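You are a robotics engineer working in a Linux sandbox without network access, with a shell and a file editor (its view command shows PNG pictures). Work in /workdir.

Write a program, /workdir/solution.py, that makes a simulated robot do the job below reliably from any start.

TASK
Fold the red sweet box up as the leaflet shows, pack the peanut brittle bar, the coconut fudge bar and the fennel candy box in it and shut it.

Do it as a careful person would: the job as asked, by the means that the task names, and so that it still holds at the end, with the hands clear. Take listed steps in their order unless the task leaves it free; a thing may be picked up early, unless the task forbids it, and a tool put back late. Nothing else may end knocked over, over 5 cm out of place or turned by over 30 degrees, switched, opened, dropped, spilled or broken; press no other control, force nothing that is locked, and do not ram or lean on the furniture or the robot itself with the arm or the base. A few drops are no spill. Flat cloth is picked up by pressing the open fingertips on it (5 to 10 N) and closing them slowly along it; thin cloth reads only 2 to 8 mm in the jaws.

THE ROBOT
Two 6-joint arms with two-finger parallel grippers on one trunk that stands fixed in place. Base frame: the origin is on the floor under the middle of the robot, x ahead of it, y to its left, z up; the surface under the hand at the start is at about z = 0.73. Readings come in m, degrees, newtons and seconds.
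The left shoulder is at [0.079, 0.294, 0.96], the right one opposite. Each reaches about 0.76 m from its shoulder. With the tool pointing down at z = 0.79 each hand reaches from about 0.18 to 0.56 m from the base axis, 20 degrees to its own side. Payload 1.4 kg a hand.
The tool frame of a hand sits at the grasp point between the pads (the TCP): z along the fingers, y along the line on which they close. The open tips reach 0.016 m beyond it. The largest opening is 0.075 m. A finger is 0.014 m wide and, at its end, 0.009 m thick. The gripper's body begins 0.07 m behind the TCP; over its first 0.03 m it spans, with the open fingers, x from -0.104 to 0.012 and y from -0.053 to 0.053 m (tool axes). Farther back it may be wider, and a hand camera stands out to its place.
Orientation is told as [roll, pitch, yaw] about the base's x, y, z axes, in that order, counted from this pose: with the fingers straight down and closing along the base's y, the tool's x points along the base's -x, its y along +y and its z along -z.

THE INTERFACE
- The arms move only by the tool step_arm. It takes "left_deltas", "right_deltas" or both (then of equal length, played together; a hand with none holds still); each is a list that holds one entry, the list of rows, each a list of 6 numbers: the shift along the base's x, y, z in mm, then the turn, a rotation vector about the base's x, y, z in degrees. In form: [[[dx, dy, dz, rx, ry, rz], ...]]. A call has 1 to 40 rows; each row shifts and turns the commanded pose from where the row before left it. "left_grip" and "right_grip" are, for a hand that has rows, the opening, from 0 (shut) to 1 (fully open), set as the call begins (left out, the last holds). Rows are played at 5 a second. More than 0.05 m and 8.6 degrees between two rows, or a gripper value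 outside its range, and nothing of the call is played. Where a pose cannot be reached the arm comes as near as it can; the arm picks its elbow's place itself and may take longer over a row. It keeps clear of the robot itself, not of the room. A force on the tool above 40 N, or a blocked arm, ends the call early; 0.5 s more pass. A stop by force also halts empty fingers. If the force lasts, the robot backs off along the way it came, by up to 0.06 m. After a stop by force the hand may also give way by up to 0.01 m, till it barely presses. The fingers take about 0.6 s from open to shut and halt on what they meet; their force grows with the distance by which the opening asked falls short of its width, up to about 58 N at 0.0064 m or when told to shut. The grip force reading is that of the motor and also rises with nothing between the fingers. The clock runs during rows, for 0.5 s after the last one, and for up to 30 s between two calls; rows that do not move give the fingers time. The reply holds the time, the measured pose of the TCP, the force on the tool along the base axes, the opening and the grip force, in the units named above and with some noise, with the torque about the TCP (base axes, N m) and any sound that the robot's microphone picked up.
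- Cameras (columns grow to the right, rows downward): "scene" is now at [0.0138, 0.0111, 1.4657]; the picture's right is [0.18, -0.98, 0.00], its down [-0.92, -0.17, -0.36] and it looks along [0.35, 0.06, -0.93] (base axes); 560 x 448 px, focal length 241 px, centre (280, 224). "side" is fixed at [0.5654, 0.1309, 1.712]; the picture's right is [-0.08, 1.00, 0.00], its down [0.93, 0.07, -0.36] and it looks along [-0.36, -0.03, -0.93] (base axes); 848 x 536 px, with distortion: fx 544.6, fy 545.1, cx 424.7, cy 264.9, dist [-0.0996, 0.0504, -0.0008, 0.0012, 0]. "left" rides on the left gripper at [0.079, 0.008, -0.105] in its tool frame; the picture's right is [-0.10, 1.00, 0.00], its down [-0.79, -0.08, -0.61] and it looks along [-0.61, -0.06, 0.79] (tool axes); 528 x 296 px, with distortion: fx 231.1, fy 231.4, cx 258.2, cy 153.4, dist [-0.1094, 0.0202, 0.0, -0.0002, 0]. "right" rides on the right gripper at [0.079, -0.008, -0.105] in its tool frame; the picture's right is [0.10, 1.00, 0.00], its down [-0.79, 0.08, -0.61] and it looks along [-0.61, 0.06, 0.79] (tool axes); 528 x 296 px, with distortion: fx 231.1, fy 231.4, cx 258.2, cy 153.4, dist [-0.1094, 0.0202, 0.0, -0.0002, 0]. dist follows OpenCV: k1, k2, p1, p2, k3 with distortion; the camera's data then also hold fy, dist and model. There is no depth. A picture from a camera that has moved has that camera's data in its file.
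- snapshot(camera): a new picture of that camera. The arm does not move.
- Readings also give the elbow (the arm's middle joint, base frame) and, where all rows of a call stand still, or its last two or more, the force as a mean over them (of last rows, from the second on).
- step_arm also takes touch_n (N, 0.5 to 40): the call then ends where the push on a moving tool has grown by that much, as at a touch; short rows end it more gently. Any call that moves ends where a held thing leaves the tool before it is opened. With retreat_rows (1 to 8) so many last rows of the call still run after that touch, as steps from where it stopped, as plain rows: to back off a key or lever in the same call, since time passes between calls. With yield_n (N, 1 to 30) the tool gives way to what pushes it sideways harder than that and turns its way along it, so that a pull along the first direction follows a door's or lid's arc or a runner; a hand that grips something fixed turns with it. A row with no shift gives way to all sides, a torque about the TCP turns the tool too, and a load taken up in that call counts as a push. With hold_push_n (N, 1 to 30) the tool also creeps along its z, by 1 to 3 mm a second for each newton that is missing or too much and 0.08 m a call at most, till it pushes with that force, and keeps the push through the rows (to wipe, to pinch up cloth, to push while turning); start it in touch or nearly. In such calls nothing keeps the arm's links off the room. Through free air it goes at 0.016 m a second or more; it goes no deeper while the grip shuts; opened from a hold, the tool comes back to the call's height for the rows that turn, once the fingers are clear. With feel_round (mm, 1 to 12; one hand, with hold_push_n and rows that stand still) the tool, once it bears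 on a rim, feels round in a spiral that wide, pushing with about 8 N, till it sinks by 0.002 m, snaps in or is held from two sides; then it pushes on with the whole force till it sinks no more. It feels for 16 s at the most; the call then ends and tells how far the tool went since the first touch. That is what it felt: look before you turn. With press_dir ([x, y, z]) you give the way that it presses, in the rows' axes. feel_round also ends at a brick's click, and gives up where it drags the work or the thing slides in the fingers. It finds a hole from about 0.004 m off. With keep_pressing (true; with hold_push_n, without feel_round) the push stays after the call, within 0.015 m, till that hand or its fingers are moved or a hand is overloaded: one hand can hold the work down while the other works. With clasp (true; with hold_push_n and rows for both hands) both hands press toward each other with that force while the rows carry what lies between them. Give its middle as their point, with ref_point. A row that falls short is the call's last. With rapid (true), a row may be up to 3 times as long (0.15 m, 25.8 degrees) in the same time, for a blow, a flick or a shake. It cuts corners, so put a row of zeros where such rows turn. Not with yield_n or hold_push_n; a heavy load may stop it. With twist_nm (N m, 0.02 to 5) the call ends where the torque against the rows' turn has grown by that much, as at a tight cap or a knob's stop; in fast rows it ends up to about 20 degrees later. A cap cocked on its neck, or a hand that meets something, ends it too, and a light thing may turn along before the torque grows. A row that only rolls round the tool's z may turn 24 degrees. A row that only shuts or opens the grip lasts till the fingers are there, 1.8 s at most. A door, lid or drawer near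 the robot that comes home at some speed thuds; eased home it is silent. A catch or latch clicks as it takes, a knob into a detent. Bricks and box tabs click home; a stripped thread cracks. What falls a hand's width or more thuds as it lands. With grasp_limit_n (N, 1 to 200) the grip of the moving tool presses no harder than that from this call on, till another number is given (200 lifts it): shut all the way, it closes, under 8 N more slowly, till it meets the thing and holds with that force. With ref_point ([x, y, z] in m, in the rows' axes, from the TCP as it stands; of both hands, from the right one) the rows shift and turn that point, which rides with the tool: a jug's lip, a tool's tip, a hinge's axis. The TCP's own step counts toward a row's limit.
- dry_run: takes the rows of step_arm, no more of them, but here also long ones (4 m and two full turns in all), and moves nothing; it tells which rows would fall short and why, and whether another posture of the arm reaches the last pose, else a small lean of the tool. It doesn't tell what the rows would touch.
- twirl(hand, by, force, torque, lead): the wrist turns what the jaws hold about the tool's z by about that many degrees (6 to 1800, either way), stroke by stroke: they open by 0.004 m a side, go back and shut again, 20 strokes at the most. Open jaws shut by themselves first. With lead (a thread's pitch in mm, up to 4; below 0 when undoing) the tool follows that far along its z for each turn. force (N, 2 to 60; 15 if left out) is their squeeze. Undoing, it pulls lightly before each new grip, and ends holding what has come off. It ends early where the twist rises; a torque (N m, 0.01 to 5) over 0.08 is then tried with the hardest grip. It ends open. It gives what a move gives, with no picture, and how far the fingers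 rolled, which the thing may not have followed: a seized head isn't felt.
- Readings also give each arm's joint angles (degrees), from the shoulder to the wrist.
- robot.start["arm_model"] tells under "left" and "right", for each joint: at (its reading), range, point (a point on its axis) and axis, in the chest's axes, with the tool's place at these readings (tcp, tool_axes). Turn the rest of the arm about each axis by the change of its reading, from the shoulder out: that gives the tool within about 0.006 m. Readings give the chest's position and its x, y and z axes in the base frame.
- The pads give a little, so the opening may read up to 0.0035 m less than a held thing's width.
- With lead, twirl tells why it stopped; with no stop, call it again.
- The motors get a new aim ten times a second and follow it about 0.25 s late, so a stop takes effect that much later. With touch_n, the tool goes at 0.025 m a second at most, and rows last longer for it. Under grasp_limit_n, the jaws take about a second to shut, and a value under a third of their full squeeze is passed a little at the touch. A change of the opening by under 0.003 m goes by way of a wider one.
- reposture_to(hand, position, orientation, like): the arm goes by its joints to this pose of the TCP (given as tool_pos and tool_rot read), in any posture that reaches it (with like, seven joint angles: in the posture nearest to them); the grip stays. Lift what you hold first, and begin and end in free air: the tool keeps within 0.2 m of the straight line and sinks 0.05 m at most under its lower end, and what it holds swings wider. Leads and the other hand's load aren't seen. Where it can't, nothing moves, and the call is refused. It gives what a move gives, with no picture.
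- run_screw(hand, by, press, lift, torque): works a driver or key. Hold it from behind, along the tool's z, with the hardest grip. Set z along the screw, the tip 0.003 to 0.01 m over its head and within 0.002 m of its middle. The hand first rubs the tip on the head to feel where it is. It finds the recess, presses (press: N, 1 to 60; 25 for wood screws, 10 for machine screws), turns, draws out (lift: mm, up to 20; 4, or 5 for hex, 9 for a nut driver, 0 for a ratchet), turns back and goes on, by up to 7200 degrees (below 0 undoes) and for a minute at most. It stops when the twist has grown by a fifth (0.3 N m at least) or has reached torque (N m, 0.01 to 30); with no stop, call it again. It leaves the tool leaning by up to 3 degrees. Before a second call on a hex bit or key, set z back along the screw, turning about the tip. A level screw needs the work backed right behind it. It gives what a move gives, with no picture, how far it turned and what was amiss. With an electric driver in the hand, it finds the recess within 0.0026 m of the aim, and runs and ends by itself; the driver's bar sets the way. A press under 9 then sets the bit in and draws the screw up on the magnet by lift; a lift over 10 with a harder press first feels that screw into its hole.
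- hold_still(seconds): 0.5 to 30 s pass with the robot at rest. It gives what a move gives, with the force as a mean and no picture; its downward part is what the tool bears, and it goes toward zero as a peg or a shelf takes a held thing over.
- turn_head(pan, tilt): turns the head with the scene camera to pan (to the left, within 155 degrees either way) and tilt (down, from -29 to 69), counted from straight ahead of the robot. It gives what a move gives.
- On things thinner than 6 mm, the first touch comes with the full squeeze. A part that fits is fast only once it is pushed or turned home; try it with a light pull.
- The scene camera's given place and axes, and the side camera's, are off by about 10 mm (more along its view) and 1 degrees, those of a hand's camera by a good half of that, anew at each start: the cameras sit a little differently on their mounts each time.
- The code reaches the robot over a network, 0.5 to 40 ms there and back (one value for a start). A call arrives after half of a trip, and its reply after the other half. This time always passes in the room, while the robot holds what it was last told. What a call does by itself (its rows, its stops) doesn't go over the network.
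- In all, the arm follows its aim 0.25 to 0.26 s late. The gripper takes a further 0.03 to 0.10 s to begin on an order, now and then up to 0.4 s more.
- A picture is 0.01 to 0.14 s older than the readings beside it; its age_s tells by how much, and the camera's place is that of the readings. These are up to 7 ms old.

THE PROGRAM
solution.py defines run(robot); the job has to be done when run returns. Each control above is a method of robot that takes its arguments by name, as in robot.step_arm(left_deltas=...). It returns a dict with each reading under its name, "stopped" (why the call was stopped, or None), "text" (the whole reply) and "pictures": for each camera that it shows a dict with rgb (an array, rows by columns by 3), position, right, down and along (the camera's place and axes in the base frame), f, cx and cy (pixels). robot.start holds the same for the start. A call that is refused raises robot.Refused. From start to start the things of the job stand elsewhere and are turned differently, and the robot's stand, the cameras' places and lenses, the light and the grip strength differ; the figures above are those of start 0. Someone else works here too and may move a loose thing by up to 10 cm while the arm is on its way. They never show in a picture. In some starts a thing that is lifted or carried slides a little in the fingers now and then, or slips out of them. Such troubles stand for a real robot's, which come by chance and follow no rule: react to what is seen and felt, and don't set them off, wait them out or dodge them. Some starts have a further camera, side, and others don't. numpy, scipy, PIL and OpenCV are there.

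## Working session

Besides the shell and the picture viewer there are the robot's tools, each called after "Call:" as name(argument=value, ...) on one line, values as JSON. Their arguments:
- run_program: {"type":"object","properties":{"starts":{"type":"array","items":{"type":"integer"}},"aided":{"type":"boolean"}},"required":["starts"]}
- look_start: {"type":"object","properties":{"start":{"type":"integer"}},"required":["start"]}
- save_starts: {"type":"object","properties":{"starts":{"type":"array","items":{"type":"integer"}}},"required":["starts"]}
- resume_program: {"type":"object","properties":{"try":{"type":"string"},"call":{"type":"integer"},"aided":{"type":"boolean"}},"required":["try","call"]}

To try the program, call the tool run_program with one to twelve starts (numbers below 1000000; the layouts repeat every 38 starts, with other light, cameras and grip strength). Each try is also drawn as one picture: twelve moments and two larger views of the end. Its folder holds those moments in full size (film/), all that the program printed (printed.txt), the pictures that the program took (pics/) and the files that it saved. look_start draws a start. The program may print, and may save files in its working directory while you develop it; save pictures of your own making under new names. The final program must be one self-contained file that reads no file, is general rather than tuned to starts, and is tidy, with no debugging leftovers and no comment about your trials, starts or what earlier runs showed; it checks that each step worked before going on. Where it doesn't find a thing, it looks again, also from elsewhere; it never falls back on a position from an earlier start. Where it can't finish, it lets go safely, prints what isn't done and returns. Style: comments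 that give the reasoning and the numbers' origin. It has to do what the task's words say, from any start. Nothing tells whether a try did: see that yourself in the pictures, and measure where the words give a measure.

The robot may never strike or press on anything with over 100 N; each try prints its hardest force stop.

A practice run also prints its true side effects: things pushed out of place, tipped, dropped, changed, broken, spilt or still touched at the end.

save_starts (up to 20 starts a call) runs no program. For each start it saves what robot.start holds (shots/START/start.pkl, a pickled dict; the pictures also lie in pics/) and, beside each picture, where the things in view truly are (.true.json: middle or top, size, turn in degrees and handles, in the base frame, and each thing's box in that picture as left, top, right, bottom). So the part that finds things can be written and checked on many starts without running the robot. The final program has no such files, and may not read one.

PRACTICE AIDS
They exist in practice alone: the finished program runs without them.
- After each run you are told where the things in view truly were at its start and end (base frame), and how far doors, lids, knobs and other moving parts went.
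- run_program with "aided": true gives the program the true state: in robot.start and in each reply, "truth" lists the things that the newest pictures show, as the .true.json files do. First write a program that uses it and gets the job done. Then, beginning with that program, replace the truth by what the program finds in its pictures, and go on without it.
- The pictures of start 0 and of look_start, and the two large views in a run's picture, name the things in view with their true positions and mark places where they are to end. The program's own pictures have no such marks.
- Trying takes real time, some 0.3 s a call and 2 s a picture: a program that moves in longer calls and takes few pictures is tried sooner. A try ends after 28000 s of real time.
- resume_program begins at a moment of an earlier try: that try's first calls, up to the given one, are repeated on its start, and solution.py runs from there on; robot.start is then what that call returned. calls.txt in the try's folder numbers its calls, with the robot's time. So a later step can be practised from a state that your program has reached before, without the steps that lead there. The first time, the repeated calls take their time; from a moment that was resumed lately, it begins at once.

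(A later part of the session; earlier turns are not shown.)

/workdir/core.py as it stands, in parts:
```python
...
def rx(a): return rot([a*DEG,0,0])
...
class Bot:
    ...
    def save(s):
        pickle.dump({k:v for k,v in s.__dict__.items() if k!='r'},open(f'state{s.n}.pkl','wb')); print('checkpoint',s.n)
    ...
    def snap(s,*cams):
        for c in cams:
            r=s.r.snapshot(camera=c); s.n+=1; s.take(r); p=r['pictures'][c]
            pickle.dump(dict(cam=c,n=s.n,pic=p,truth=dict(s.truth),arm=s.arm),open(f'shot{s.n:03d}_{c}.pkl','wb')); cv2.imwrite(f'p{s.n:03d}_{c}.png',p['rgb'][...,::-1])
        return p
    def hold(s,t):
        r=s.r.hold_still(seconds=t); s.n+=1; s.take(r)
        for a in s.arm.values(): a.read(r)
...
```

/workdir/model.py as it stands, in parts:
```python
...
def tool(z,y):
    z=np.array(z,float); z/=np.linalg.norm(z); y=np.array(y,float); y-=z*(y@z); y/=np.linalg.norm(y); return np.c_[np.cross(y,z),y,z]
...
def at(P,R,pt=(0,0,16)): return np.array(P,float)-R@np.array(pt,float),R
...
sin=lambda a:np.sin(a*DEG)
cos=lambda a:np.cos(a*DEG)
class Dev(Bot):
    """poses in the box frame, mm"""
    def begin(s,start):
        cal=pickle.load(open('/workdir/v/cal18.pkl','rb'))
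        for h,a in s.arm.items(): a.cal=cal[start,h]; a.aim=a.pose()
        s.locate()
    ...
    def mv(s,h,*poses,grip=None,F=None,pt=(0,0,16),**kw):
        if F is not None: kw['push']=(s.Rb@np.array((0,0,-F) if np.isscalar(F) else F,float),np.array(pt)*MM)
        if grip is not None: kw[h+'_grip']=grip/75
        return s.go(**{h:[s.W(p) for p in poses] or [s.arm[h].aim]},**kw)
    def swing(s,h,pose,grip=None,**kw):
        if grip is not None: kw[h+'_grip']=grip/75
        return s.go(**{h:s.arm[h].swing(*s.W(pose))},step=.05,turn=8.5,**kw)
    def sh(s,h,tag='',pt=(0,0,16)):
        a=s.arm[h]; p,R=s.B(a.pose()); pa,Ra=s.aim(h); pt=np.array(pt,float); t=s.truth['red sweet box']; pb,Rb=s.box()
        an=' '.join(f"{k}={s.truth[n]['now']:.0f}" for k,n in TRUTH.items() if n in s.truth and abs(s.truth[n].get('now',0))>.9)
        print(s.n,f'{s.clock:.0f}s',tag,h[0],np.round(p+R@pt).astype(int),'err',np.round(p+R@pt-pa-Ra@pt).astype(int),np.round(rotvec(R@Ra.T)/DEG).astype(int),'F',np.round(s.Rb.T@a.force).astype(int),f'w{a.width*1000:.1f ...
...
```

Call:
run_program(starts=[3], aided=true)

```text
start 3: the program ran to its end; ended at 57 s after 24 calls; force stops 0; side effects: none; picture: runs/026_start3/film.png
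truly, at the start (base frame, m): red sweet box middle [0.414, -0.085, 0.731], turned -94.0 degrees; peanut brittle bar middle [0.222, 0.152, 0.738], turned 72.0 degrees; red sweet box inside top [0.418, -0.085, 0.733], turned -94.0 degrees; coconut fudge bar middle [0.377, 0.342, 0.738], turned -89.0 degrees; fennel candy box middle [0.375, 0.215, 0.739], turned -135.0 degrees; red sweet box front wall middle [0.323, -0.079, 0.731], turned to 0.0 degrees (shut 90.0, open 0.0); red sweet box right front ear middle [0.316, -0.195, 0.731], turned to -0.0 degrees (shut 90.0, open 0.0); red sweet box left front ear middle [0.332, 0.037, 0.731], turned to -0.0 degrees (shut 90.0, open 0.0); red sweet box right outer wall middle [0.405, -0.211, 0.731], turned to -0.0 degrees (shut 90.0, open 0.0); red sweet box left outer wall middle [0.422, 0.041, 0.731], turned to -0.0 degrees (shut 90.0, open 0.0); red sweet box right wall top middle [0.403, -0.246, 0.731], turned to 0.0 degrees (shut 90.0, open 0.0); red sweet box back wall middle [0.505, -0.091, 0.731], turned to -0.0 degrees (shut 90.0, open 0.0); red sweet box left wall top middle [0.425, 0.077, 0.731], turned to 0.0 degrees (shut 90.0, open 0.0); red sweet box right inner wall middle [0.4, -0.282, 0.731], turned to 0.0 degrees (shut 90.0, open 0.0); red sweet box right back ear middle [0.496, -0.207, 0.731], turned to 0.0 degrees (shut 90.0, open 0.0); red sweet box left back ear middle [0.512, 0.025, 0.731], turned to 0.0 degrees (shut 90.0, open 0.0)
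truly, at the end (base frame, m): red sweet box middle [0.452, -0.084, 0.732], turned -90.0 degrees; peanut brittle bar middle [0.222, 0.152, 0.738], turned 72.0 degrees; red sweet box inside top [0.456, -0.084, 0.733], turned -90.0 degrees; coconut fudge bar middle [0.377, 0.342, 0.738], turned -89.0 degrees; fennel candy box middle [0.375, 0.215, 0.739], turned -135.0 degrees; red sweet box front wall middle [0.362, -0.083, 0.741], turned to 17.4 degrees (shut 90.0, open 0.0); red sweet box right front ear middle [0.363, -0.199, 0.741], turned to 0.0 degrees (shut 90.0, open 0.0); red sweet box left front ear middle [0.364, 0.033, 0.741], turned to -0.0 degrees (shut 90.0, open 0.0); red sweet box right outer wall middle [0.451, -0.21, 0.732], turned to 0.1 degrees (shut 90.0, open 0.0); red sweet box right wall top middle [0.451, -0.246, 0.732], turned to -0.0 degrees (shut 90.0, open 0.0); red sweet box left outer wall middle [0.453, 0.042, 0.732], turned to 0.0 degrees (shut 90.0, open 0.0); red sweet box right inner wall middle [0.451, -0.281, 0.732], turned to -0.0 degrees (shut 90.0, open 0.0); red sweet box left wall top middle [0.453, 0.078, 0.732], turned to -0.0 degrees (shut 90.0, open 0.0); red sweet box back wall middle [0.544, -0.084, 0.732], turned to -0.1 degrees (shut 90.0, open 0.0); red sweet box right back ear middle [0.541, -0.201, 0.732], turned to 0.0 degrees (shut 90.0, open 0.0); red sweet box left inner wall middle [0.454, 0.113, 0.732], turned to -0.0 degrees (shut 90.0, open 0.0)
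truly, parts that move: red sweet box front wall turns from 90 (shut) to 0 (open) degrees: 0 at the start, 0 to 46.9 on the way, 17.4 at the end; red sweet box right front ear turns from 90 (shut) to 0 (open) degrees: -0 at the start, -0 to -0 on the way, 0 at the end; red sweet box left front ear turns from 90 (shut) to 0 (open) degrees: -0 at the start, -0 to -0 on the way, -0 at the end; red sweet box right outer wall turns from 90 (shut) to 0 (open) degrees: -0 at the start, -0 to 0.2 on the way, 0.1 at the end; red sweet box left outer wall turns from 90 (shut) to 0 (open) degrees: -0 at the start, -0 to 0.1 on the way, 0 at the end; red sweet box right wall top turns from 90 (shut) to 0 (open) degrees: 0 at the start, 0 to 0 on the way, -0 at the end; red sweet box back wall turns from 90 (shut) to 0 (open) degrees: -0 at the start, -1.8 to -0 on the way, -0.1 at the end; red sweet box left wall top turns from 90 (shut) to 0 (open) degrees: 0 at the start, 0 to 0 on the way, -0 at the end
4 8s B down r [  57 -129    1] err [ 2 -1  1] [-1  0  0] F [ 2 -5 21] w74.7/0  | box [0 0 1] 0.0 0
5 10s shut r [  58 -127    0] err [3 1 0] [-1  0  0] F [ 3 -4 20] w68.0/11  | box [ 0 -1  2] -0.2 0
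checkpoint 5
6 11s tilt 8 r [ 57 -47   1] err [ 2  1 -2] [-1  0  0] F [ 1 -2 24] w67.9/9 front=9 | box [ 0 -1  1] -0.2 0
7 12s tilt 20 r [ 56 -47   0] err [ 1  0 -3] [-1  0  0] F [ 1 -1 20] w66.5/10 front=22 | box [ 0 -1  1] -0.2 0
8 14s tilt 32 r [ 58 -52  -2] err [ 3 -4 -5] [-2  0  0] F [-1 -1 16] w58.3/12 front=34 | box [ 0 -1  1] -0.2 0
9 16s tilt 45 r [ 57 -53  -3] err [ 2 -5 -7] [-2  0  0] F [ 0 -1 16] w56.2/10 front=47 | box [ 0 -1  1] -0.2 0
12 22s open r [ 49 -80  39] err [-1 -2  5] [-2  0 -1] F [0 1 0] w74.9/0 front=22 | box [0 0 2] -0.2 0
13 24s up r [ 51 -76 134] err [0 2 0] [0 0 0] F [ 0 -2 -3] w74.9/0 front=22 | box [0 0 2] -0.2 0
checkpoint 13
15 29s round r [ 36 -84  27] err [ 1 -1 -1] [0 0 0] F [0 0 5] w65.8/0 front=12 | box [-1  4  7] 0.5 5
16 32s pinched r [ 32 -68  24] err [-3  0  0] [0 0 1] F [-1 -1  1] w0.2/46 front=17 | box [-6 36  2] 0.7 0
17 33s upright r [ 36 -58  27] err [1 1 0] [0 0 0] F [ 2 -3  2] w0.2/46 front=18 | box [-6 36  2] 0.7 0
18 36s carried r [ 34 -59  28] err [-1  0  1] [0 0 0] F [-1  1 -1] w0.2/46 front=18 | box [-60  28   2] 36.6 0
checkpoint 18
19 38s fold 120 r [ 46 -51  12] err [ 11  -4 -10] [ 0 -2  1] F [ 3 -3  3] w0.2/46 front=9 back=-2 | box [-56  33   6] 38.4 4
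20 40s fold 145 r [ 46 -44   9] err [11 -5 -7] [ 0 -3  1] F [ 3 -5  6] w0.2/46 front=10 back=-2 | box [-59  34  12] 40.2 10
22 50s held r [ 46 -44   9] err [11 -4 -7] [ 0 -3  1] F [ 1 -3  5] w0.2/46 front=10 back=-2 | box [-59  34  12] 40.2 10
23 56s back r [ 39 -60  24] err [ 4  0 -1] [ 0 -1  0] F [-4  0 -2] w0.2/46 front=17 | box [-60  31   2] 39.5 0
checkpoint 23
24 57s open r [ 37 -60  24] err [ 2  0 -1] [ 0 -1  0] F [ 0  1 -1] w29.6/0 front=17 | box [-60  31   2] 39.5 0
```

```bash
cd /workdir && cat > solution.py <<'E'
import sys; sys.path.insert(0,'/workdir')
from model import *
@guard
def run(robot):
    b=Dev(robot); b.begin(3); h='right'
    ph=25; R=tool((-sin(ph),0,-cos(ph)),(0,-1,0)); A=(5,37.5,16); X=45
    b.swing(h,at((X,-128,30),rx(6)@R,A)); b.mv(h,at((X,-128,8),rx(6)@R,A),at((X,-128,2),rx(6)@R,A),step=.006)
    b.mv(h,at((X,-128,0),rx(6)@R,A),F=3,pt=A)
    b.mv(h,at((X,-128,0),rx(2.3)@R,A),F=13,pt=(5,-8,16))
    b.mv(h,grip=0,grasp_limit_n=8,wait=5); b.sh(h,'shut',A)
    def Bp(t,y=-53):
        w=b.arm[h].width*1000; return (5,-w/2-(9 if t>0 else 0),16)
    def pose(t,w,y=-53): return at((X,y+(9 if t>0 else 0),3),rx(-t)@R,(5,-w/2-(9 if t>0 else 0),16))
    def W(): return b.arm[h].width*1000
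    def tilt(t0,t1,G,N=18,y=-55):
        b.mv(h,*[pose(u,W(),y) for u in np.linspace(t0,t1,4)[1:]],turn=5,F=N,pt=Bp(1),grip=0,grasp_limit_n=G); b.sh(h,f'tilt {t1}',Bp(-1))
    tilt(0,8,8); tilt(8,25,14); tilt(25,42,14,y=-59); b.hold(2)
    for k in range(2):
        b.mv(h,pose(42,75,-57),grip=75,F=10,pt=(5,-46,16),step=.004); b.sh(h,'open',Bp(-1))
        b.mv(h,pose(20,75,-57),pose(1,75,-57),turn=6); b.sh(h,'back',Bp(-1)); b.save()
        b.mv(h,pose(1,62,-57),grip=0,grasp_limit_n=12,F=16,pt=(5,-30,16),wait=4); b.sh(h,'shut',Bp(-1))
        if k==0: tilt(0,20,14,y=-58); tilt(20,42,14,y=-58); b.hold(2)
    for i in range(4):
        b.mv(h,pose(-2,max(3,W()-15),-57),grip=0,grasp_limit_n=14,F=14,pt=(5,-W()/2,16),step=.003); b.sh(h,'close',Bp(-1))
    b.save(); b.snap('side')
E
```

```text
(no output)
```

Call:
run_program(starts=[3], aided=true)

```text
start 3: the program ran to its end; ended at 43 s after 23 calls; force stops 0; side effects: sweet box front is still touched; picture: runs/027_start3/film.png
truly, at the start (base frame, m): red sweet box middle [0.414, -0.085, 0.731], turned -94.0 degrees; peanut brittle bar middle [0.222, 0.152, 0.738], turned 72.0 degrees; red sweet box inside top [0.418, -0.085, 0.733], turned -94.0 degrees; coconut fudge bar middle [0.377, 0.342, 0.738], turned -89.0 degrees; fennel candy box middle [0.375, 0.215, 0.739], turned -135.0 degrees; red sweet box front wall middle [0.323, -0.079, 0.731], turned to 0.0 degrees (shut 90.0, open 0.0); red sweet box right front ear middle [0.316, -0.195, 0.731], turned to -0.0 degrees (shut 90.0, open 0.0); red sweet box left front ear middle [0.332, 0.037, 0.731], turned to -0.0 degrees (shut 90.0, open 0.0); red sweet box right outer wall middle [0.405, -0.211, 0.731], turned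 to -0.0 degrees (shut 90.0, open 0.0); red sweet box left outer wall middle [0.422, 0.041, 0.731], turned to -0.0 degrees (shut 90.0, open 0.0); red sweet box right wall top middle [0.403, -0.246, 0.731], turned to 0.0 degrees (shut 90.0, open 0.0); red sweet box back wall middle [0.505, -0.091, 0.731], turned to -0.0 degrees (shut 90.0, open 0.0); red sweet box left wall top middle [0.425, 0.077, 0.731], turned to 0.0 degrees (shut 90.0, open 0.0); red sweet box right inner wall middle [0.4, -0.282, 0.731], turned to 0.0 degrees (shut 90.0, open 0.0); red sweet box right back ear middle [0.496, -0.207, 0.731], turned to 0.0 degrees (shut 90.0, open 0.0); red sweet box left back ear middle [0.512, 0.025, 0.731], turned to 0.0 degrees (shut 90.0, open 0.0)
truly, at the end (base frame, m): red sweet box middle [0.399, -0.084, 0.74], turned -93.0 degrees; peanut brittle bar middle [0.222, 0.152, 0.738], turned 72.0 degrees; red sweet box inside top [0.403, -0.084, 0.742], turned -93.0 degrees; coconut fudge bar middle [0.377, 0.342, 0.738], turned -89.0 degrees; fennel candy box middle [0.375, 0.215, 0.739], turned -135.0 degrees; red sweet box front wall middle [0.309, -0.078, 0.731], turned to 8.8 degrees (shut 90.0, open 0.0); red sweet box right front ear middle [0.303, -0.194, 0.732], turned to 0.1 degrees (shut 90.0, open 0.0); red sweet box right outer wall middle [0.392, -0.209, 0.741], turned to 1.8 degrees (shut 90.0, open 0.0); red sweet box right wall top middle [0.389, -0.245, 0.742], turned to -0.1 degrees (shut 90.0, open 0.0); red sweet box right inner wall middle [0.387, -0.28, 0.743], turned to -0.1 degrees (shut 90.0, open 0.0); red sweet box back wall middle [0.49, -0.089, 0.754], turned to -1.3 degrees (shut 90.0, open 0.0); red sweet box left front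 ear middle [0.317, 0.038, 0.732], turned to 0.0 degrees (shut 90.0, open 0.0); red sweet box right back ear middle [0.481, -0.205, 0.753], turned to 0.0 degrees (shut 90.0, open 0.0); red sweet box left outer wall middle [0.406, 0.042, 0.741], turned to 1.2 degrees (shut 90.0, open 0.0); red sweet box left wall top middle [0.408, 0.078, 0.742], turned to -0.0 degrees (shut 90.0, open 0.0); red sweet box left back ear middle [0.495, 0.027, 0.753], turned to -0.0 degrees (shut 90.0, open 0.0)
truly, parts that move: red sweet box front wall turns from 90 (shut) to 0 (open) degrees: 0 at the start, 0 to 45.3 on the way, 8.8 at the end; red sweet box right front ear turns from 90 (shut) to 0 (open) degrees: -0 at the start, -0 to 0.1 on the way, 0.1 at the end; red sweet box left front ear turns from 90 (shut) to 0 (open) degrees: -0 at the start, -0 to -0 on the way, 0 at the end; red sweet box right outer wall turns from 90 (shut) to 0 (open) degrees: -0 at the start, -0 to 1.8 on the way, 1.8 at the end; red sweet box left outer wall turns from 90 (shut) to 0 (open) degrees: -0 at the start, -0 to 1.3 on the way, 1.2 at the end; red sweet box right wall top turns from 90 (shut) to 0 (open) degrees: 0 at the start, -0.1 to 0 on the way, -0.1 at the end; red sweet box back wall turns from 90 (shut) to 0 (open) degrees: -0 at the start, -1.3 to -0 on the way, -1.3 at the end; red sweet box left wall top turns from 90 (shut) to 0 (open) degrees: 0 at the start, 0 to 0 on the way, -0 at the end
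5 10s shut r [  45 -128    1] err [0 0 1] [-1  0  0] F [ 1 -3 17] w67.3/11  | box [ 0 -1  2] -0.2 0
6 11s tilt 8 r [ 45 -57   3] err [ 0 -2 -2] [-1  0  1] F [ 1 -2 23] w67.0/9 front=12 | box [ 0 -1  1] -0.2 0
7 13s tilt 25 r [ 46 -60   4] err [ 1 -4 -4] [-2  0  0] F [ 1 -2 18] w61.9/9 front=30 | box [ 0 -1  1] -0.2 0
8 15s tilt 42 r [ 46 -63   6] err [ 1 -5 -4] [-1  0  0] F [ 0 -3 18] w57.3/11 front=45 | box [ 0 -1  1] -0.2 0
10 18s open r [ 46 -64   7] err [ 1 -9 -2] [-2  0 -1] F [1 6 6] w74.7/0 front=20 | box [ 0 -1  2] -0.2 0
11 21s back r [ 46 -65   4] err [ 1 -8  1] [-2  0  0] F [ 1  1 13] w75.1/0 front=11 | box [ 0 -1  5] 0.0 4
checkpoint 11
12 22s shut r [ 46 -68   2] err [ 1 -6 -1] [-2  0  0] F [ 2 -3 24] w52.1/0 front=9 outerR=2 | box [-1 -3  8] 0.2 7
13 25s tilt 20 r [ 48 -77   5] err [  3   5 -10] [-1  0 -1] F [-2  4 13] w0.1/14 front=13 | box [  0 -12   2] -0.0 1
14 27s tilt 42 r [ 47 -76   6] err [  2 -21  -3] [-5 -1 -1] F [ 0 -4 16] w0.1/14 front=14 | box [  0 -12   2] -0.0 0
16 32s open r [ 48 -76   6] err [  3 -21  -3] [-5 -1 -1] F [-1  4  6] w74.1/0 front=14 | box [  0 -12   2] -0.0 0
17 35s back r [ 47 -78   3] err [  2 -21   0] [-5  0  0] F [ 1 -1 18] w74.6/0 front=10 outerR=2 outerL=1 | box [  0 -12  11] -0.0 9
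checkpoint 17
18 38s shut r [ 47 -80   2] err [ 2 -2 -1] [-2  0 -1] F [ 0  1 20] w19.8/0 front=9 outerR=2 outerL=1 | box [  0 -13  11] 0.5 9
19 41s close r [ 47 -82   3] err [  2 -23   0] [-6  0 -1] F [ 2 -4 22] w0.0/1 front=9 back=-1 outerR=2 outerL=1 | box [  0 -15  10] 0.4 9
20 42s close r [ 47 -82   3] err [  2 -24   0] [-6  0 -1] F [ 1 -4 23] w0.0/1 front=9 back=-1 outerR=2 outerL=1 | box [  0 -15  10] 0.4 9
21 42s close r [ 47 -82   3] err [  2 -24   0] [-6  0 -1] F [ 1 -4 23] w0.0/1 front=9 back=-1 outerR=2 outerL=1 | box [  0 -15  10] 0.7 9
22 43s close r [ 47 -82   3] err [  2 -24   0] [-6  0 -1] F [ 2 -5 22] w0.0/1 front=9 back=-1 outerR=2 outerL=1 | box [  0 -15  10] 0.7 9
checkpoint 22
```

```bash
cd /workdir; ls
```

```text
__pycache__
core.py
geo.py
lib0.py
model.py
mont.py
pics
plan.py
runs
shots
solution.py
start0
survey.py
t1.py
t10.py
t11.py
t12.py
t13.py
t14.py
t15.py
t16.py
t17.py
t18.py
t2.py
t3.py
t4.py
t5.py
t6.py
t7.py
t8.py
t9.py
v
vis0.py
```

```bash
cd /workdir; cat core.py; cat model.py
```

```text
import numpy as np, cv2, pickle, time
from scipy.spatial.transform import Rotation as Rot
np.set_printoptions(precision=2,suppress=True,linewidth=190)
DEG=np.pi/180; MM=1e-3
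DOWN=np.diag([-1.,1,-1])
def rot(v): return cv2.Rodrigues(np.asarray(v,float))[0]
def rotvec(R): return Rot.from_matrix(R).as_rotvec()
def rx(a): return rot([a*DEG,0,0])
def ry(a): return rot([0,a*DEG,0])
def rz(a): return rot([0,0,a*DEG])
def cross(a,b): return a[...,[1,2,0]]*b[...,[2,0,1]]-a[...,[2,0,1]]*b[...,[1,2,0]]
def from_rpy(r): return rz(r[2])@ry(r[1])@rx(r[0])@DOWN
FRICTION=np.array([.27,.85,.6,.5,.42,.45])*DEG
SAG=np.array([.03,-.1,.35,-.2,0,.03])*DEG
FLEX=np.array([0,.05,.01,.48,.86,.71])*DEG
GIVE=np.array([.0,.07,.06,.07,.11,.1])
STIFF=np.array([72,65,80,12,12.5,12.5])
class Arm:
    def __init__(s,side,start):
        m=start['arm_model'][side]; k=[0,1,3,4,5,6]; chest=np.array([0,0,start['chest position'][2]])
        s.side=side; s.at=np.array(m['at'])[k]*DEG; s.range=np.array(m['range'])[k]*DEG
        s.pt=np.array(m['point'])[k]+chest; s.ax=np.array(m['axis'])[k]; s.ax/=np.linalg.norm(s.ax,axis=1)[:,None]
        s.tcp=np.array(m['tcp'])+chest; U,_,V=np.linalg.svd(np.array(m['tool_axes']).T); s.R=U@V
        s.push=(np.zeros(3),np.zeros(3)); s.cal=np.zeros(18); s.qc=None; s.read(start); s.qc=s.q.copy(); s.cmd=s.nominal; s.aim=s.pose()
    def fk(s,q):
        R=np.eye(3);t=np.zeros(3);A=np.zeros((6,3));P=np.zeros((6,3))
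        for i in range(6):
            A[i]=R@s.ax[i];P[i]=R@s.pt[i]+t; r=rot(s.ax[i]*(q[i]-s.at[i]))
            t=t+R@(s.pt[i]-r@s.pt[i]);R=R@r
        return R@s.tcp+t,R@s.R,A,P
    def gravity(s,q):
        p,R,A,P=s.fk(q); m=np.array([0,1.4,1.,.5,.4,.6]); c=np.array([P[0],(P[1]+P[2])/2,(P[2]+P[3])/2,(P[3]+P[4])/2,P[5],p-R[:,2]*.1])
        M=np.cumsum(m[::-1])[::-1]; C=np.cumsum((m[:,None]*c)[::-1],0)[::-1]
        return -9.81*cross(A,C-M[:,None]*P)[:,2]
    def true(s,q,lag=0,cal=None):
        c=s.cal if cal is None else cal
        give=GIVE*lag; give[0]=.2*DEG*np.tanh((lag*np.ones(6))[0]/.003)+.06*(lag*np.ones(6))[0]
        p,R,A,P=s.fk(q+c[:6]+FLEX*s.gravity(q)+give); B=rot(c[9:12]); R=B@R
        return P[0]+B@(p-P[0])+c[6:9]+R@c[12:15],R@rot(c[15:18]),A,P
    def solve(s,model,p,R,q,n=25):
        for _ in range(n):
            p1,R1,A,P=model(q); e=np.r_[p-p1,.2*cv2.Rodrigues(R@R1.T)[0].ravel()]
            if np.abs(e).max()<3e-5: break
            J=np.r_[cross(A,p1-P).T,.2*A.T]; d=J.T@np.linalg.solve(J@J.T+1e-5*np.eye(6),e)
            q=np.clip(q+d*min(1,.4/max(1e-9,np.abs(d).max())),s.range[:,0],s.range[:,1])
        return q,np.linalg.norm(e)
    def ik(s,p,R):
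        sg=1 if s.side=='right' else -1; x,y,z=R.T; w=p-.044*x-.1663*z-(.06,-.3*sg,.96); b=np.arctan2(w[1],w[0]); r=np.array([np.cos(b),np.sin(b),0]); l=np.array([-r[1],r[0],0])
        th=np.arctan2(z@r,z[2])%(2*np.pi); e1=np.cos(th)*r-(0,0,np.sin(th)); u=np.array([np.hypot(w[0],w[1])-.02-.074*np.sin(th),w[2]-.074*np.cos(th)])
        a,f=.264,np.hypot(.06,.245); c=(u@u-a*a-f*f)/(2*a*f); e=np.arccos(np.clip(c,-1,1))
        q2=np.arctan2(u[0],u[1])-np.arctan2(f*np.sin(e),a+f*np.cos(e)); q3=e+np.arctan2(.06,.245)
        return np.array([sg*b,q2,q3 if c<1 else -1,th-q2-q3,np.arccos(np.clip(sg*(z@l),-1,1)),sg*np.arctan2(-e1@y,e1@x)])
    def margin(s,q):
        lo=s.range[:,0].copy(); lo[2]=25*DEG
        return np.minimum(q-lo,s.range[:,1]-q).min()/DEG
    def joints(s,p,R):
        q,e=s.solve(s.true,p,R,np.clip(s.ik(p,R),s.range[:,0]+.1,s.range[:,1]-.1))
        if e>.002: print('   joints',s.side,np.round(e*1000,1),np.round(q/DEG))
        return q
    def swing(s,p,R):
        q0=s.joints(*s.aim); q1=s.joints(p,R); n=int(np.abs(q1-q0).max()/DEG/5)+1
        return [s.true(q0+(q1-q0)*t)[:2] for t in np.arange(1,n+1)/n]
    def read(s,r):
        h=s.side; s.nominal=np.array(r[h+'_tool_pos']),from_rpy(r[h+'_tool_rot'])
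        q=np.array(r[h+'_joint angles'])[[0,1,3,4,5,6]]*DEG; p,R,A,P=s.fk(q); J=cross(A,p-P).T
        s.q=q+J.T@np.linalg.solve(J@J.T+.04*np.eye(3),s.nominal[0]-p)
        s.force=np.array(r[h+'_force']); s.width=r[h+'_gripper_width']; s.squeeze=r[h+'_finger_force']
    def pose(s): return s.true(s.q,s.q-s.qc)[:2]
    def plan(s,way,step,turn,contact,push=None):
        """way: list of true TCP poses; push=(force, tool point) is reached at the end. Returns rows."""
        p,R=s.aim; poses=[]
        for p1,R1 in way:
            w=rotvec(R1@R.T); n=max(1,int(np.ceil(max(np.linalg.norm(p1-p)/step,np.linalg.norm(w)/DEG/turn)-1e-6)))
            poses+=[(p+(p1-p)*t,rot(w*t)@R) for t in np.arange(1,n+1)/n]; p,R=p1,R1
        s.aim=(p,R); rows=[]; old=s.push; new=old if push is None else push; s.push=new
        n=int(np.linalg.norm(new[0]-old[0])/4); poses+=[poses[-1]]*(n-len(poses))
        contact=contact or old[0].any()
        q0=s.qd if contact else s.q
        lead=s.lead if contact else s.qc-s.q+SAG
        for i,(p,R) in enumerate(poses):
            t=(i+1)/len(poses); _,_,A,P=s.fk(q0)
            load=sum(k*cross(A,p+R@pt-P)@F for k,(F,pt) in ((1-t,old),(t,new)))/STIFF
            q,e=s.solve(lambda q:s.true(q,-lead-load),p,R,q0)
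            if e>.002: print('   ik',s.side,np.round(e*1000,1),np.round(q/DEG))
            lead=np.clip(lead+4*(q-q0),-FRICTION,FRICTION)
            q0=q; s.qc=np.clip(q+lead+load-SAG,s.range[:,0]+.01,s.range[:,1]-.01); pc,Rc=s.fk(s.qc)[:2]
            row=np.r_[(pc-s.cmd[0])/MM,rotvec(Rc@s.cmd[1].T)/DEG]; n=int(max(np.linalg.norm(row[:3])/49,np.linalg.norm(row[3:])/8.5))+1
            rows+=[row/n]*n; s.cmd=(pc,Rc)
        s.qd,s.lead=q0,lead
        return rows
class Stop(Exception): pass
class Bot:
    lenient=False
    def __init__(s,robot,resume=None):
        s.r=robot
        if resume: s.__dict__.update(pickle.load(open(resume,'rb'))); return
        s.n=0; s.truth={}; s.arm={h:Arm(h,robot.start) for h in ('left','right')}; s.take(robot.start)
    def take(s,r):
        for t in r.get('truth',[]) or []: s.truth[t['name'].replace('red sweet box ','')]=t
        if 'clock' in r: s.clock=r['clock']
    def save(s):
        pickle.dump({k:v for k,v in s.__dict__.items() if k!='r'},open(f'state{s.n}.pkl','wb')); print('checkpoint',s.n)
    def go(s,left=None,right=None,step=.03,turn=7,wait=0,contact=False,push=None,**kw):
        rows={h:s.arm[h].plan(w if isinstance(w,list) else [w],step,turn,contact,push) for h,w in (('left',left),('right',right)) if w is not None}
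        n=max(len(v) for v in rows.values())+wait
        for h in rows: rows[h]+=[np.zeros(6)]*(n-len(rows[h]))
        for i in range(0,n,40):
            r=s.r.step_arm(**{h+'_deltas':[np.array(v[i:i+40]).tolist()] for h,v in rows.items()},**kw); s.n+=1; s.take(r)
            for a in s.arm.values(): a.read(r)
            odd={k:v for k,v in r.items() if not any(k.endswith(e) for e in ('stopped','text','clock','_pos','_rot','_force','mean force','_torque','_width','angles','_elbow','z of','chest position','chest axes','tilt','truth','pictures','so far'))}
            if odd and not r['stopped']: print('NOTE',s.n,odd)
            if r['stopped']: print('STOPPED',s.n,r['stopped'])
            for h in rows:
                a=s.arm[h]; e=np.linalg.norm(rotvec(a.cmd[1]@a.nominal[1].T))/DEG
                if i+40>=n and e>7 and not a.push[0].any(): print('   OFF',s.n,h,np.round((a.cmd[0]-a.nominal[0])/MM),round(e,1),np.round((a.qc-a.q)/DEG,1))
            if r['stopped'] or any('reach' in k for k in odd):
                for h in rows: a=s.arm[h]; a.cmd=a.nominal; a.qc=a.q.copy(); a.qd=a.q.copy(); a.aim=a.pose(); a.push=(np.zeros(3),np.zeros(3)); a.lead=np.zeros(6)
                if not s.lenient: raise Stop
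                break
        return r
    def fix(s,*hs,tol=.0012,n=3):
        for _ in range(n):
            w={h:s.arm[h].aim for h in hs if np.linalg.norm(s.arm[h].pose()[0]-s.arm[h].aim[0])>tol}
            if not w: break
            s.go(**w)
    def snap(s,*cams):
        for c in cams:
            r=s.r.snapshot(camera=c); s.n+=1; s.take(r); p=r['pictures'][c]
            pickle.dump(dict(cam=c,n=s.n,pic=p,truth=dict(s.truth),arm=s.arm),open(f'shot{s.n:03d}_{c}.pkl','wb')); cv2.imwrite(f'p{s.n:03d}_{c}.png',p['rgb'][...,::-1])
        return p
    def hold(s,t):
        r=s.r.hold_still(seconds=t); s.n+=1; s.take(r)
        for a in s.arm.values(): a.read(r)
    def box(s):
        t=s.truth['red sweet box']; c=np.array([*t['centre'][:2],.73]); y=t['yaw']
        L,Rr=s.truth.get('left outer wall'),s.truth.get('right outer wall')
        if L and Rr and 'pivot' in L:
            d=np.array(Rr['centre'])-L['centre']; y2=np.arctan2(d[1],d[0])/DEG
            if abs((y2-y+180)%360-180)<1: y=y2
        return c,rz(y)
    def box0(s):
        t=s.truth['red sweet box']; return np.array([*t['centre'][:2],.73]),rz(t['yaw'])
    def show(s,h,tag='',pt=(0,0,0)):
        a=s.arm[h]; p,R=a.pose(); pb,Rb=s.box(); pt=np.array(pt)*MM
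        print(s.n,tag,h[0],'at',np.round(Rb.T@(p+R@pt-pb)/MM,1),'err',np.round(Rb.T@(p-a.aim[0])/MM,1),np.round(Rb.T@rotvec(R@a.aim[1].T)/DEG,1),'F',np.round(Rb.T@a.force),'w',round(a.width*1000,1),s.angs())
    def angs(s):
        t=s.truth['red sweet box']
        return ' '.join(f"{''.join(w[0] for w in k.split())}={t['now']:.1f}" for k,t in sorted(s.truth.items()) if 'now' in t and abs(t['now'])>0.5)+f" box {t['centre']} {t['yaw']} {t['tilt']}"
from core import *
TABLE=.73
def mirror(P): return [(-x,y) for x,y in P][::-1]
def both(P): return P+mirror(P)
def flip(P): return [(x,-y) for x,y in P][::-1]
EAR=[(89.9,62.8),(142,62.8),(145.3,65.5),(145.3,106),(123,119.5),(89.9,122.8)]
# name: parent, point on the crease, direction from the crease to the free end, outline
PANELS={'base':(None,(0,0),(0,0),both([(93.3,-59),(93.3,59)])),
 'front':('base',(0,-59),(0,-1),both([(0,-113.5),(7.4,-116.6),(10.5,-124),(89.9,-123.5),(89.9,-59)])),
 'back':('base',(0,59),(0,1),both([(89.9,59),(89.9,123.8)])),
 'lid':('back',(0,123.8),(0,1),both([(82,123.8),(82,238.5)])),
 'flap':('lid',(0,238.5),(0,1),both([(78.3,238.5),(78.3,279),(75.8,288),(69,294.8),(60,297.3)]))}
for s,n in ((1,'R'),(-1,'L')):
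    m=(lambda P:P) if s>0 else mirror
    PANELS.update({'fear'+n:('front',(89.9*s,0),(s,0),m(flip(EAR))),'bear'+n:('back',(89.9*s,0),(s,0),m(EAR)),
     'outer'+n:('base',(93.3*s,0),(s,0),m([(93.3,-60.3),(158.3,-60.3),(158.3,60.3),(93.3,60.3)])),
     'top'+n:('outer'+n,(158.3*s,0),(s,0),m([(158.3,-56),(165.1,-56),(165.1,56),(158.3,56)])),
     'inner'+n:('top'+n,(165.1*s,0),(s,0),m([(165.1,-56),(228.5,-54),(228.5,54),(165.1,56)])),
     'wing'+n:('lid',(82*s,0),(s,0),m([(82,126.5),(95,129.5),(108,137.5),(124,153.5),(138.5,175),(138.5,212.5),(82,232)]))})
TRUTH={'front':'front wall','back':'back wall','lid':'lid','flap':'tuck flap'}
for n,w in (('R','right'),('L','left')): TRUTH.update({'fear'+n:w+' front ear','bear'+n:w+' back ear','outer'+n:w+' outer wall','top'+n:w+' wall top','inner'+n:w+' inner wall','wing'+n:w+' lid wing'})
def frames(ang):
    """flat blank (mm) -> box frame (mm), for each panel"""
    F={}
    for n,(par,c,d,_) in PANELS.items():
        if par is None: F[n]=(np.zeros(3),np.eye(3)); continue
        r=rot(np.array([d[1],-d[0],0])*ang.get(n,0)*DEG); c=np.array([*c,1.5]); t,R=F[par]; F[n]=(t+R@(c-r@c),R@r)
    return F
def tool(z,y):
    z=np.array(z,float); z/=np.linalg.norm(z); y=np.array(y,float); y-=z*(y@z); y/=np.linalg.norm(y); return np.c_[np.cross(y,z),y,z]
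def hand_points(w):
    P=[];L=[]
    for s in (1,-1):
        for z,x0,x1,t in ((16,-5,6,9),(8,-11,6,9),(0,-19,6,9),(-13,-30,6,9),(-26,-41,6,13),(-40,-52,6,19),(-55,-65,6,19)):
            for x in np.linspace(x0,x1,int((x1-x0)/12)+2):
                for y in (0,t): P.append((x,s*(w/2+y),z)); L.append('finger')
    for z in (-70,-85,-100,-130,-160):
        for a in np.arange(0,360,20)*DEG:
            r=(58,53) if z>-105 else (40,40); P.append((-45+r[0]*np.cos(a),r[1]*np.sin(a),z)); L.append('body')
    for x in (-70,-45,-20): P.append((x,0,-70)); L.append('body')
    for x in (30,50): P.append((x,0,-120)); L.append('cam')
    a=np.array([-.61,0,.79]); u=np.array([.79,0,.61])
    for i in (-21,21):
        for j in (-21,21):
            for k in (0,-25): P.append(np.array([79,j,-105])+i*u+k*a); L.append('cam')
    return np.array(P,float),np.array(L)
def panel_dist(X,name,F):
    t,R=F[name]; Y=(X-t)@R; V=np.array(PANELS[name][3],float); E=np.roll(V,-1,0)-V
    d=Y[:,None,:2]-V; u=np.clip((d*E).sum(2)/np.maximum((E*E).sum(1),1e-9),0,1); e=np.linalg.norm(d-u[...,None]*E,axis=2).min(1)
    c=E[:,0]*d[...,1]-E[:,1]*d[...,0]; y0=V[:,1]<=Y[:,1,None]; y1=np.roll(y0,-1,1); ins=((y0&~y1&(c>0)).sum(1)-(~y0&y1&(c<0)).sum(1))!=0
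    return np.hypot(np.where(ins,0,e),Y[:,2]-1.5)-1.5
def on(panel,ang,tip,z,y,pt=(0,0,16)):
    t,R=frames(ang)[panel]; Rt=R@tool(z,y); return t+R@np.array(tip,float)-Rt@np.array(pt,float),Rt
def at(P,R,pt=(0,0,16)): return np.array(P,float)-R@np.array(pt,float),R
def turned(pose,c,w):
    r=rot(np.array(w,float)*DEG); c=np.array(c,float); return c+r@(pose[0]-c),r@pose[1]
def shifted(pose,d): return pose[0]+d,pose[1]
def backed(pose,d): return pose[0]-d*pose[1][:,2],pose[1]
sin=lambda a:np.sin(a*DEG)
cos=lambda a:np.cos(a*DEG)
class Dev(Bot):
    """poses in the box frame, mm"""
    def begin(s,start):
        cal=pickle.load(open('/workdir/v/cal18.pkl','rb'))
        for h,a in s.arm.items(): a.cal=cal[start,h]; a.aim=a.pose()
        s.locate()
    def locate(s): s.pb,s.Rb=s.box()
    def W(s,pose): return s.pb+s.Rb@pose[0]*MM,s.Rb@pose[1]
    def B(s,pose): return s.Rb.T@(pose[0]-s.pb)/MM,s.Rb.T@pose[1]
    def aim(s,h): return s.B(s.arm[h].aim)
    def mv(s,h,*poses,grip=None,F=None,pt=(0,0,16),**kw):
        if F is not None: kw['push']=(s.Rb@np.array((0,0,-F) if np.isscalar(F) else F,float),np.array(pt)*MM)
        if grip is not None: kw[h+'_grip']=grip/75
        return s.go(**{h:[s.W(p) for p in poses] or [s.arm[h].aim]},**kw)
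    def swing(s,h,pose,grip=None,**kw):
        if grip is not None: kw[h+'_grip']=grip/75
        return s.go(**{h:s.arm[h].swing(*s.W(pose))},step=.05,turn=8.5,**kw)
    def sh(s,h,tag='',pt=(0,0,16)):
        a=s.arm[h]; p,R=s.B(a.pose()); pa,Ra=s.aim(h); pt=np.array(pt,float); t=s.truth['red sweet box']; pb,Rb=s.box()
        an=' '.join(f"{k}={s.truth[n]['now']:.0f}" for k,n in TRUTH.items() if n in s.truth and abs(s.truth[n].get('now',0))>.9)
        print(s.n,f'{s.clock:.0f}s',tag,h[0],np.round(p+R@pt).astype(int),'err',np.round(p+R@pt-pa-Ra@pt).astype(int),np.round(rotvec(R@Ra.T)/DEG).astype(int),'F',np.round(s.Rb.T@a.force).astype(int),f'w{a.width*1000:.1f}/{a.squeeze:.0f}',an,'| box',np.round(s.Rb.T@(np.array(t['centre'])-s.pb)/MM).astype(int),round(rotvec(Rb@s.Rb.T)[2]/DEG,1),t['tilt'])
def guard(f):
    def run(robot):
        try: f(robot)
        except Stop: print('ABORT')
    return run
```

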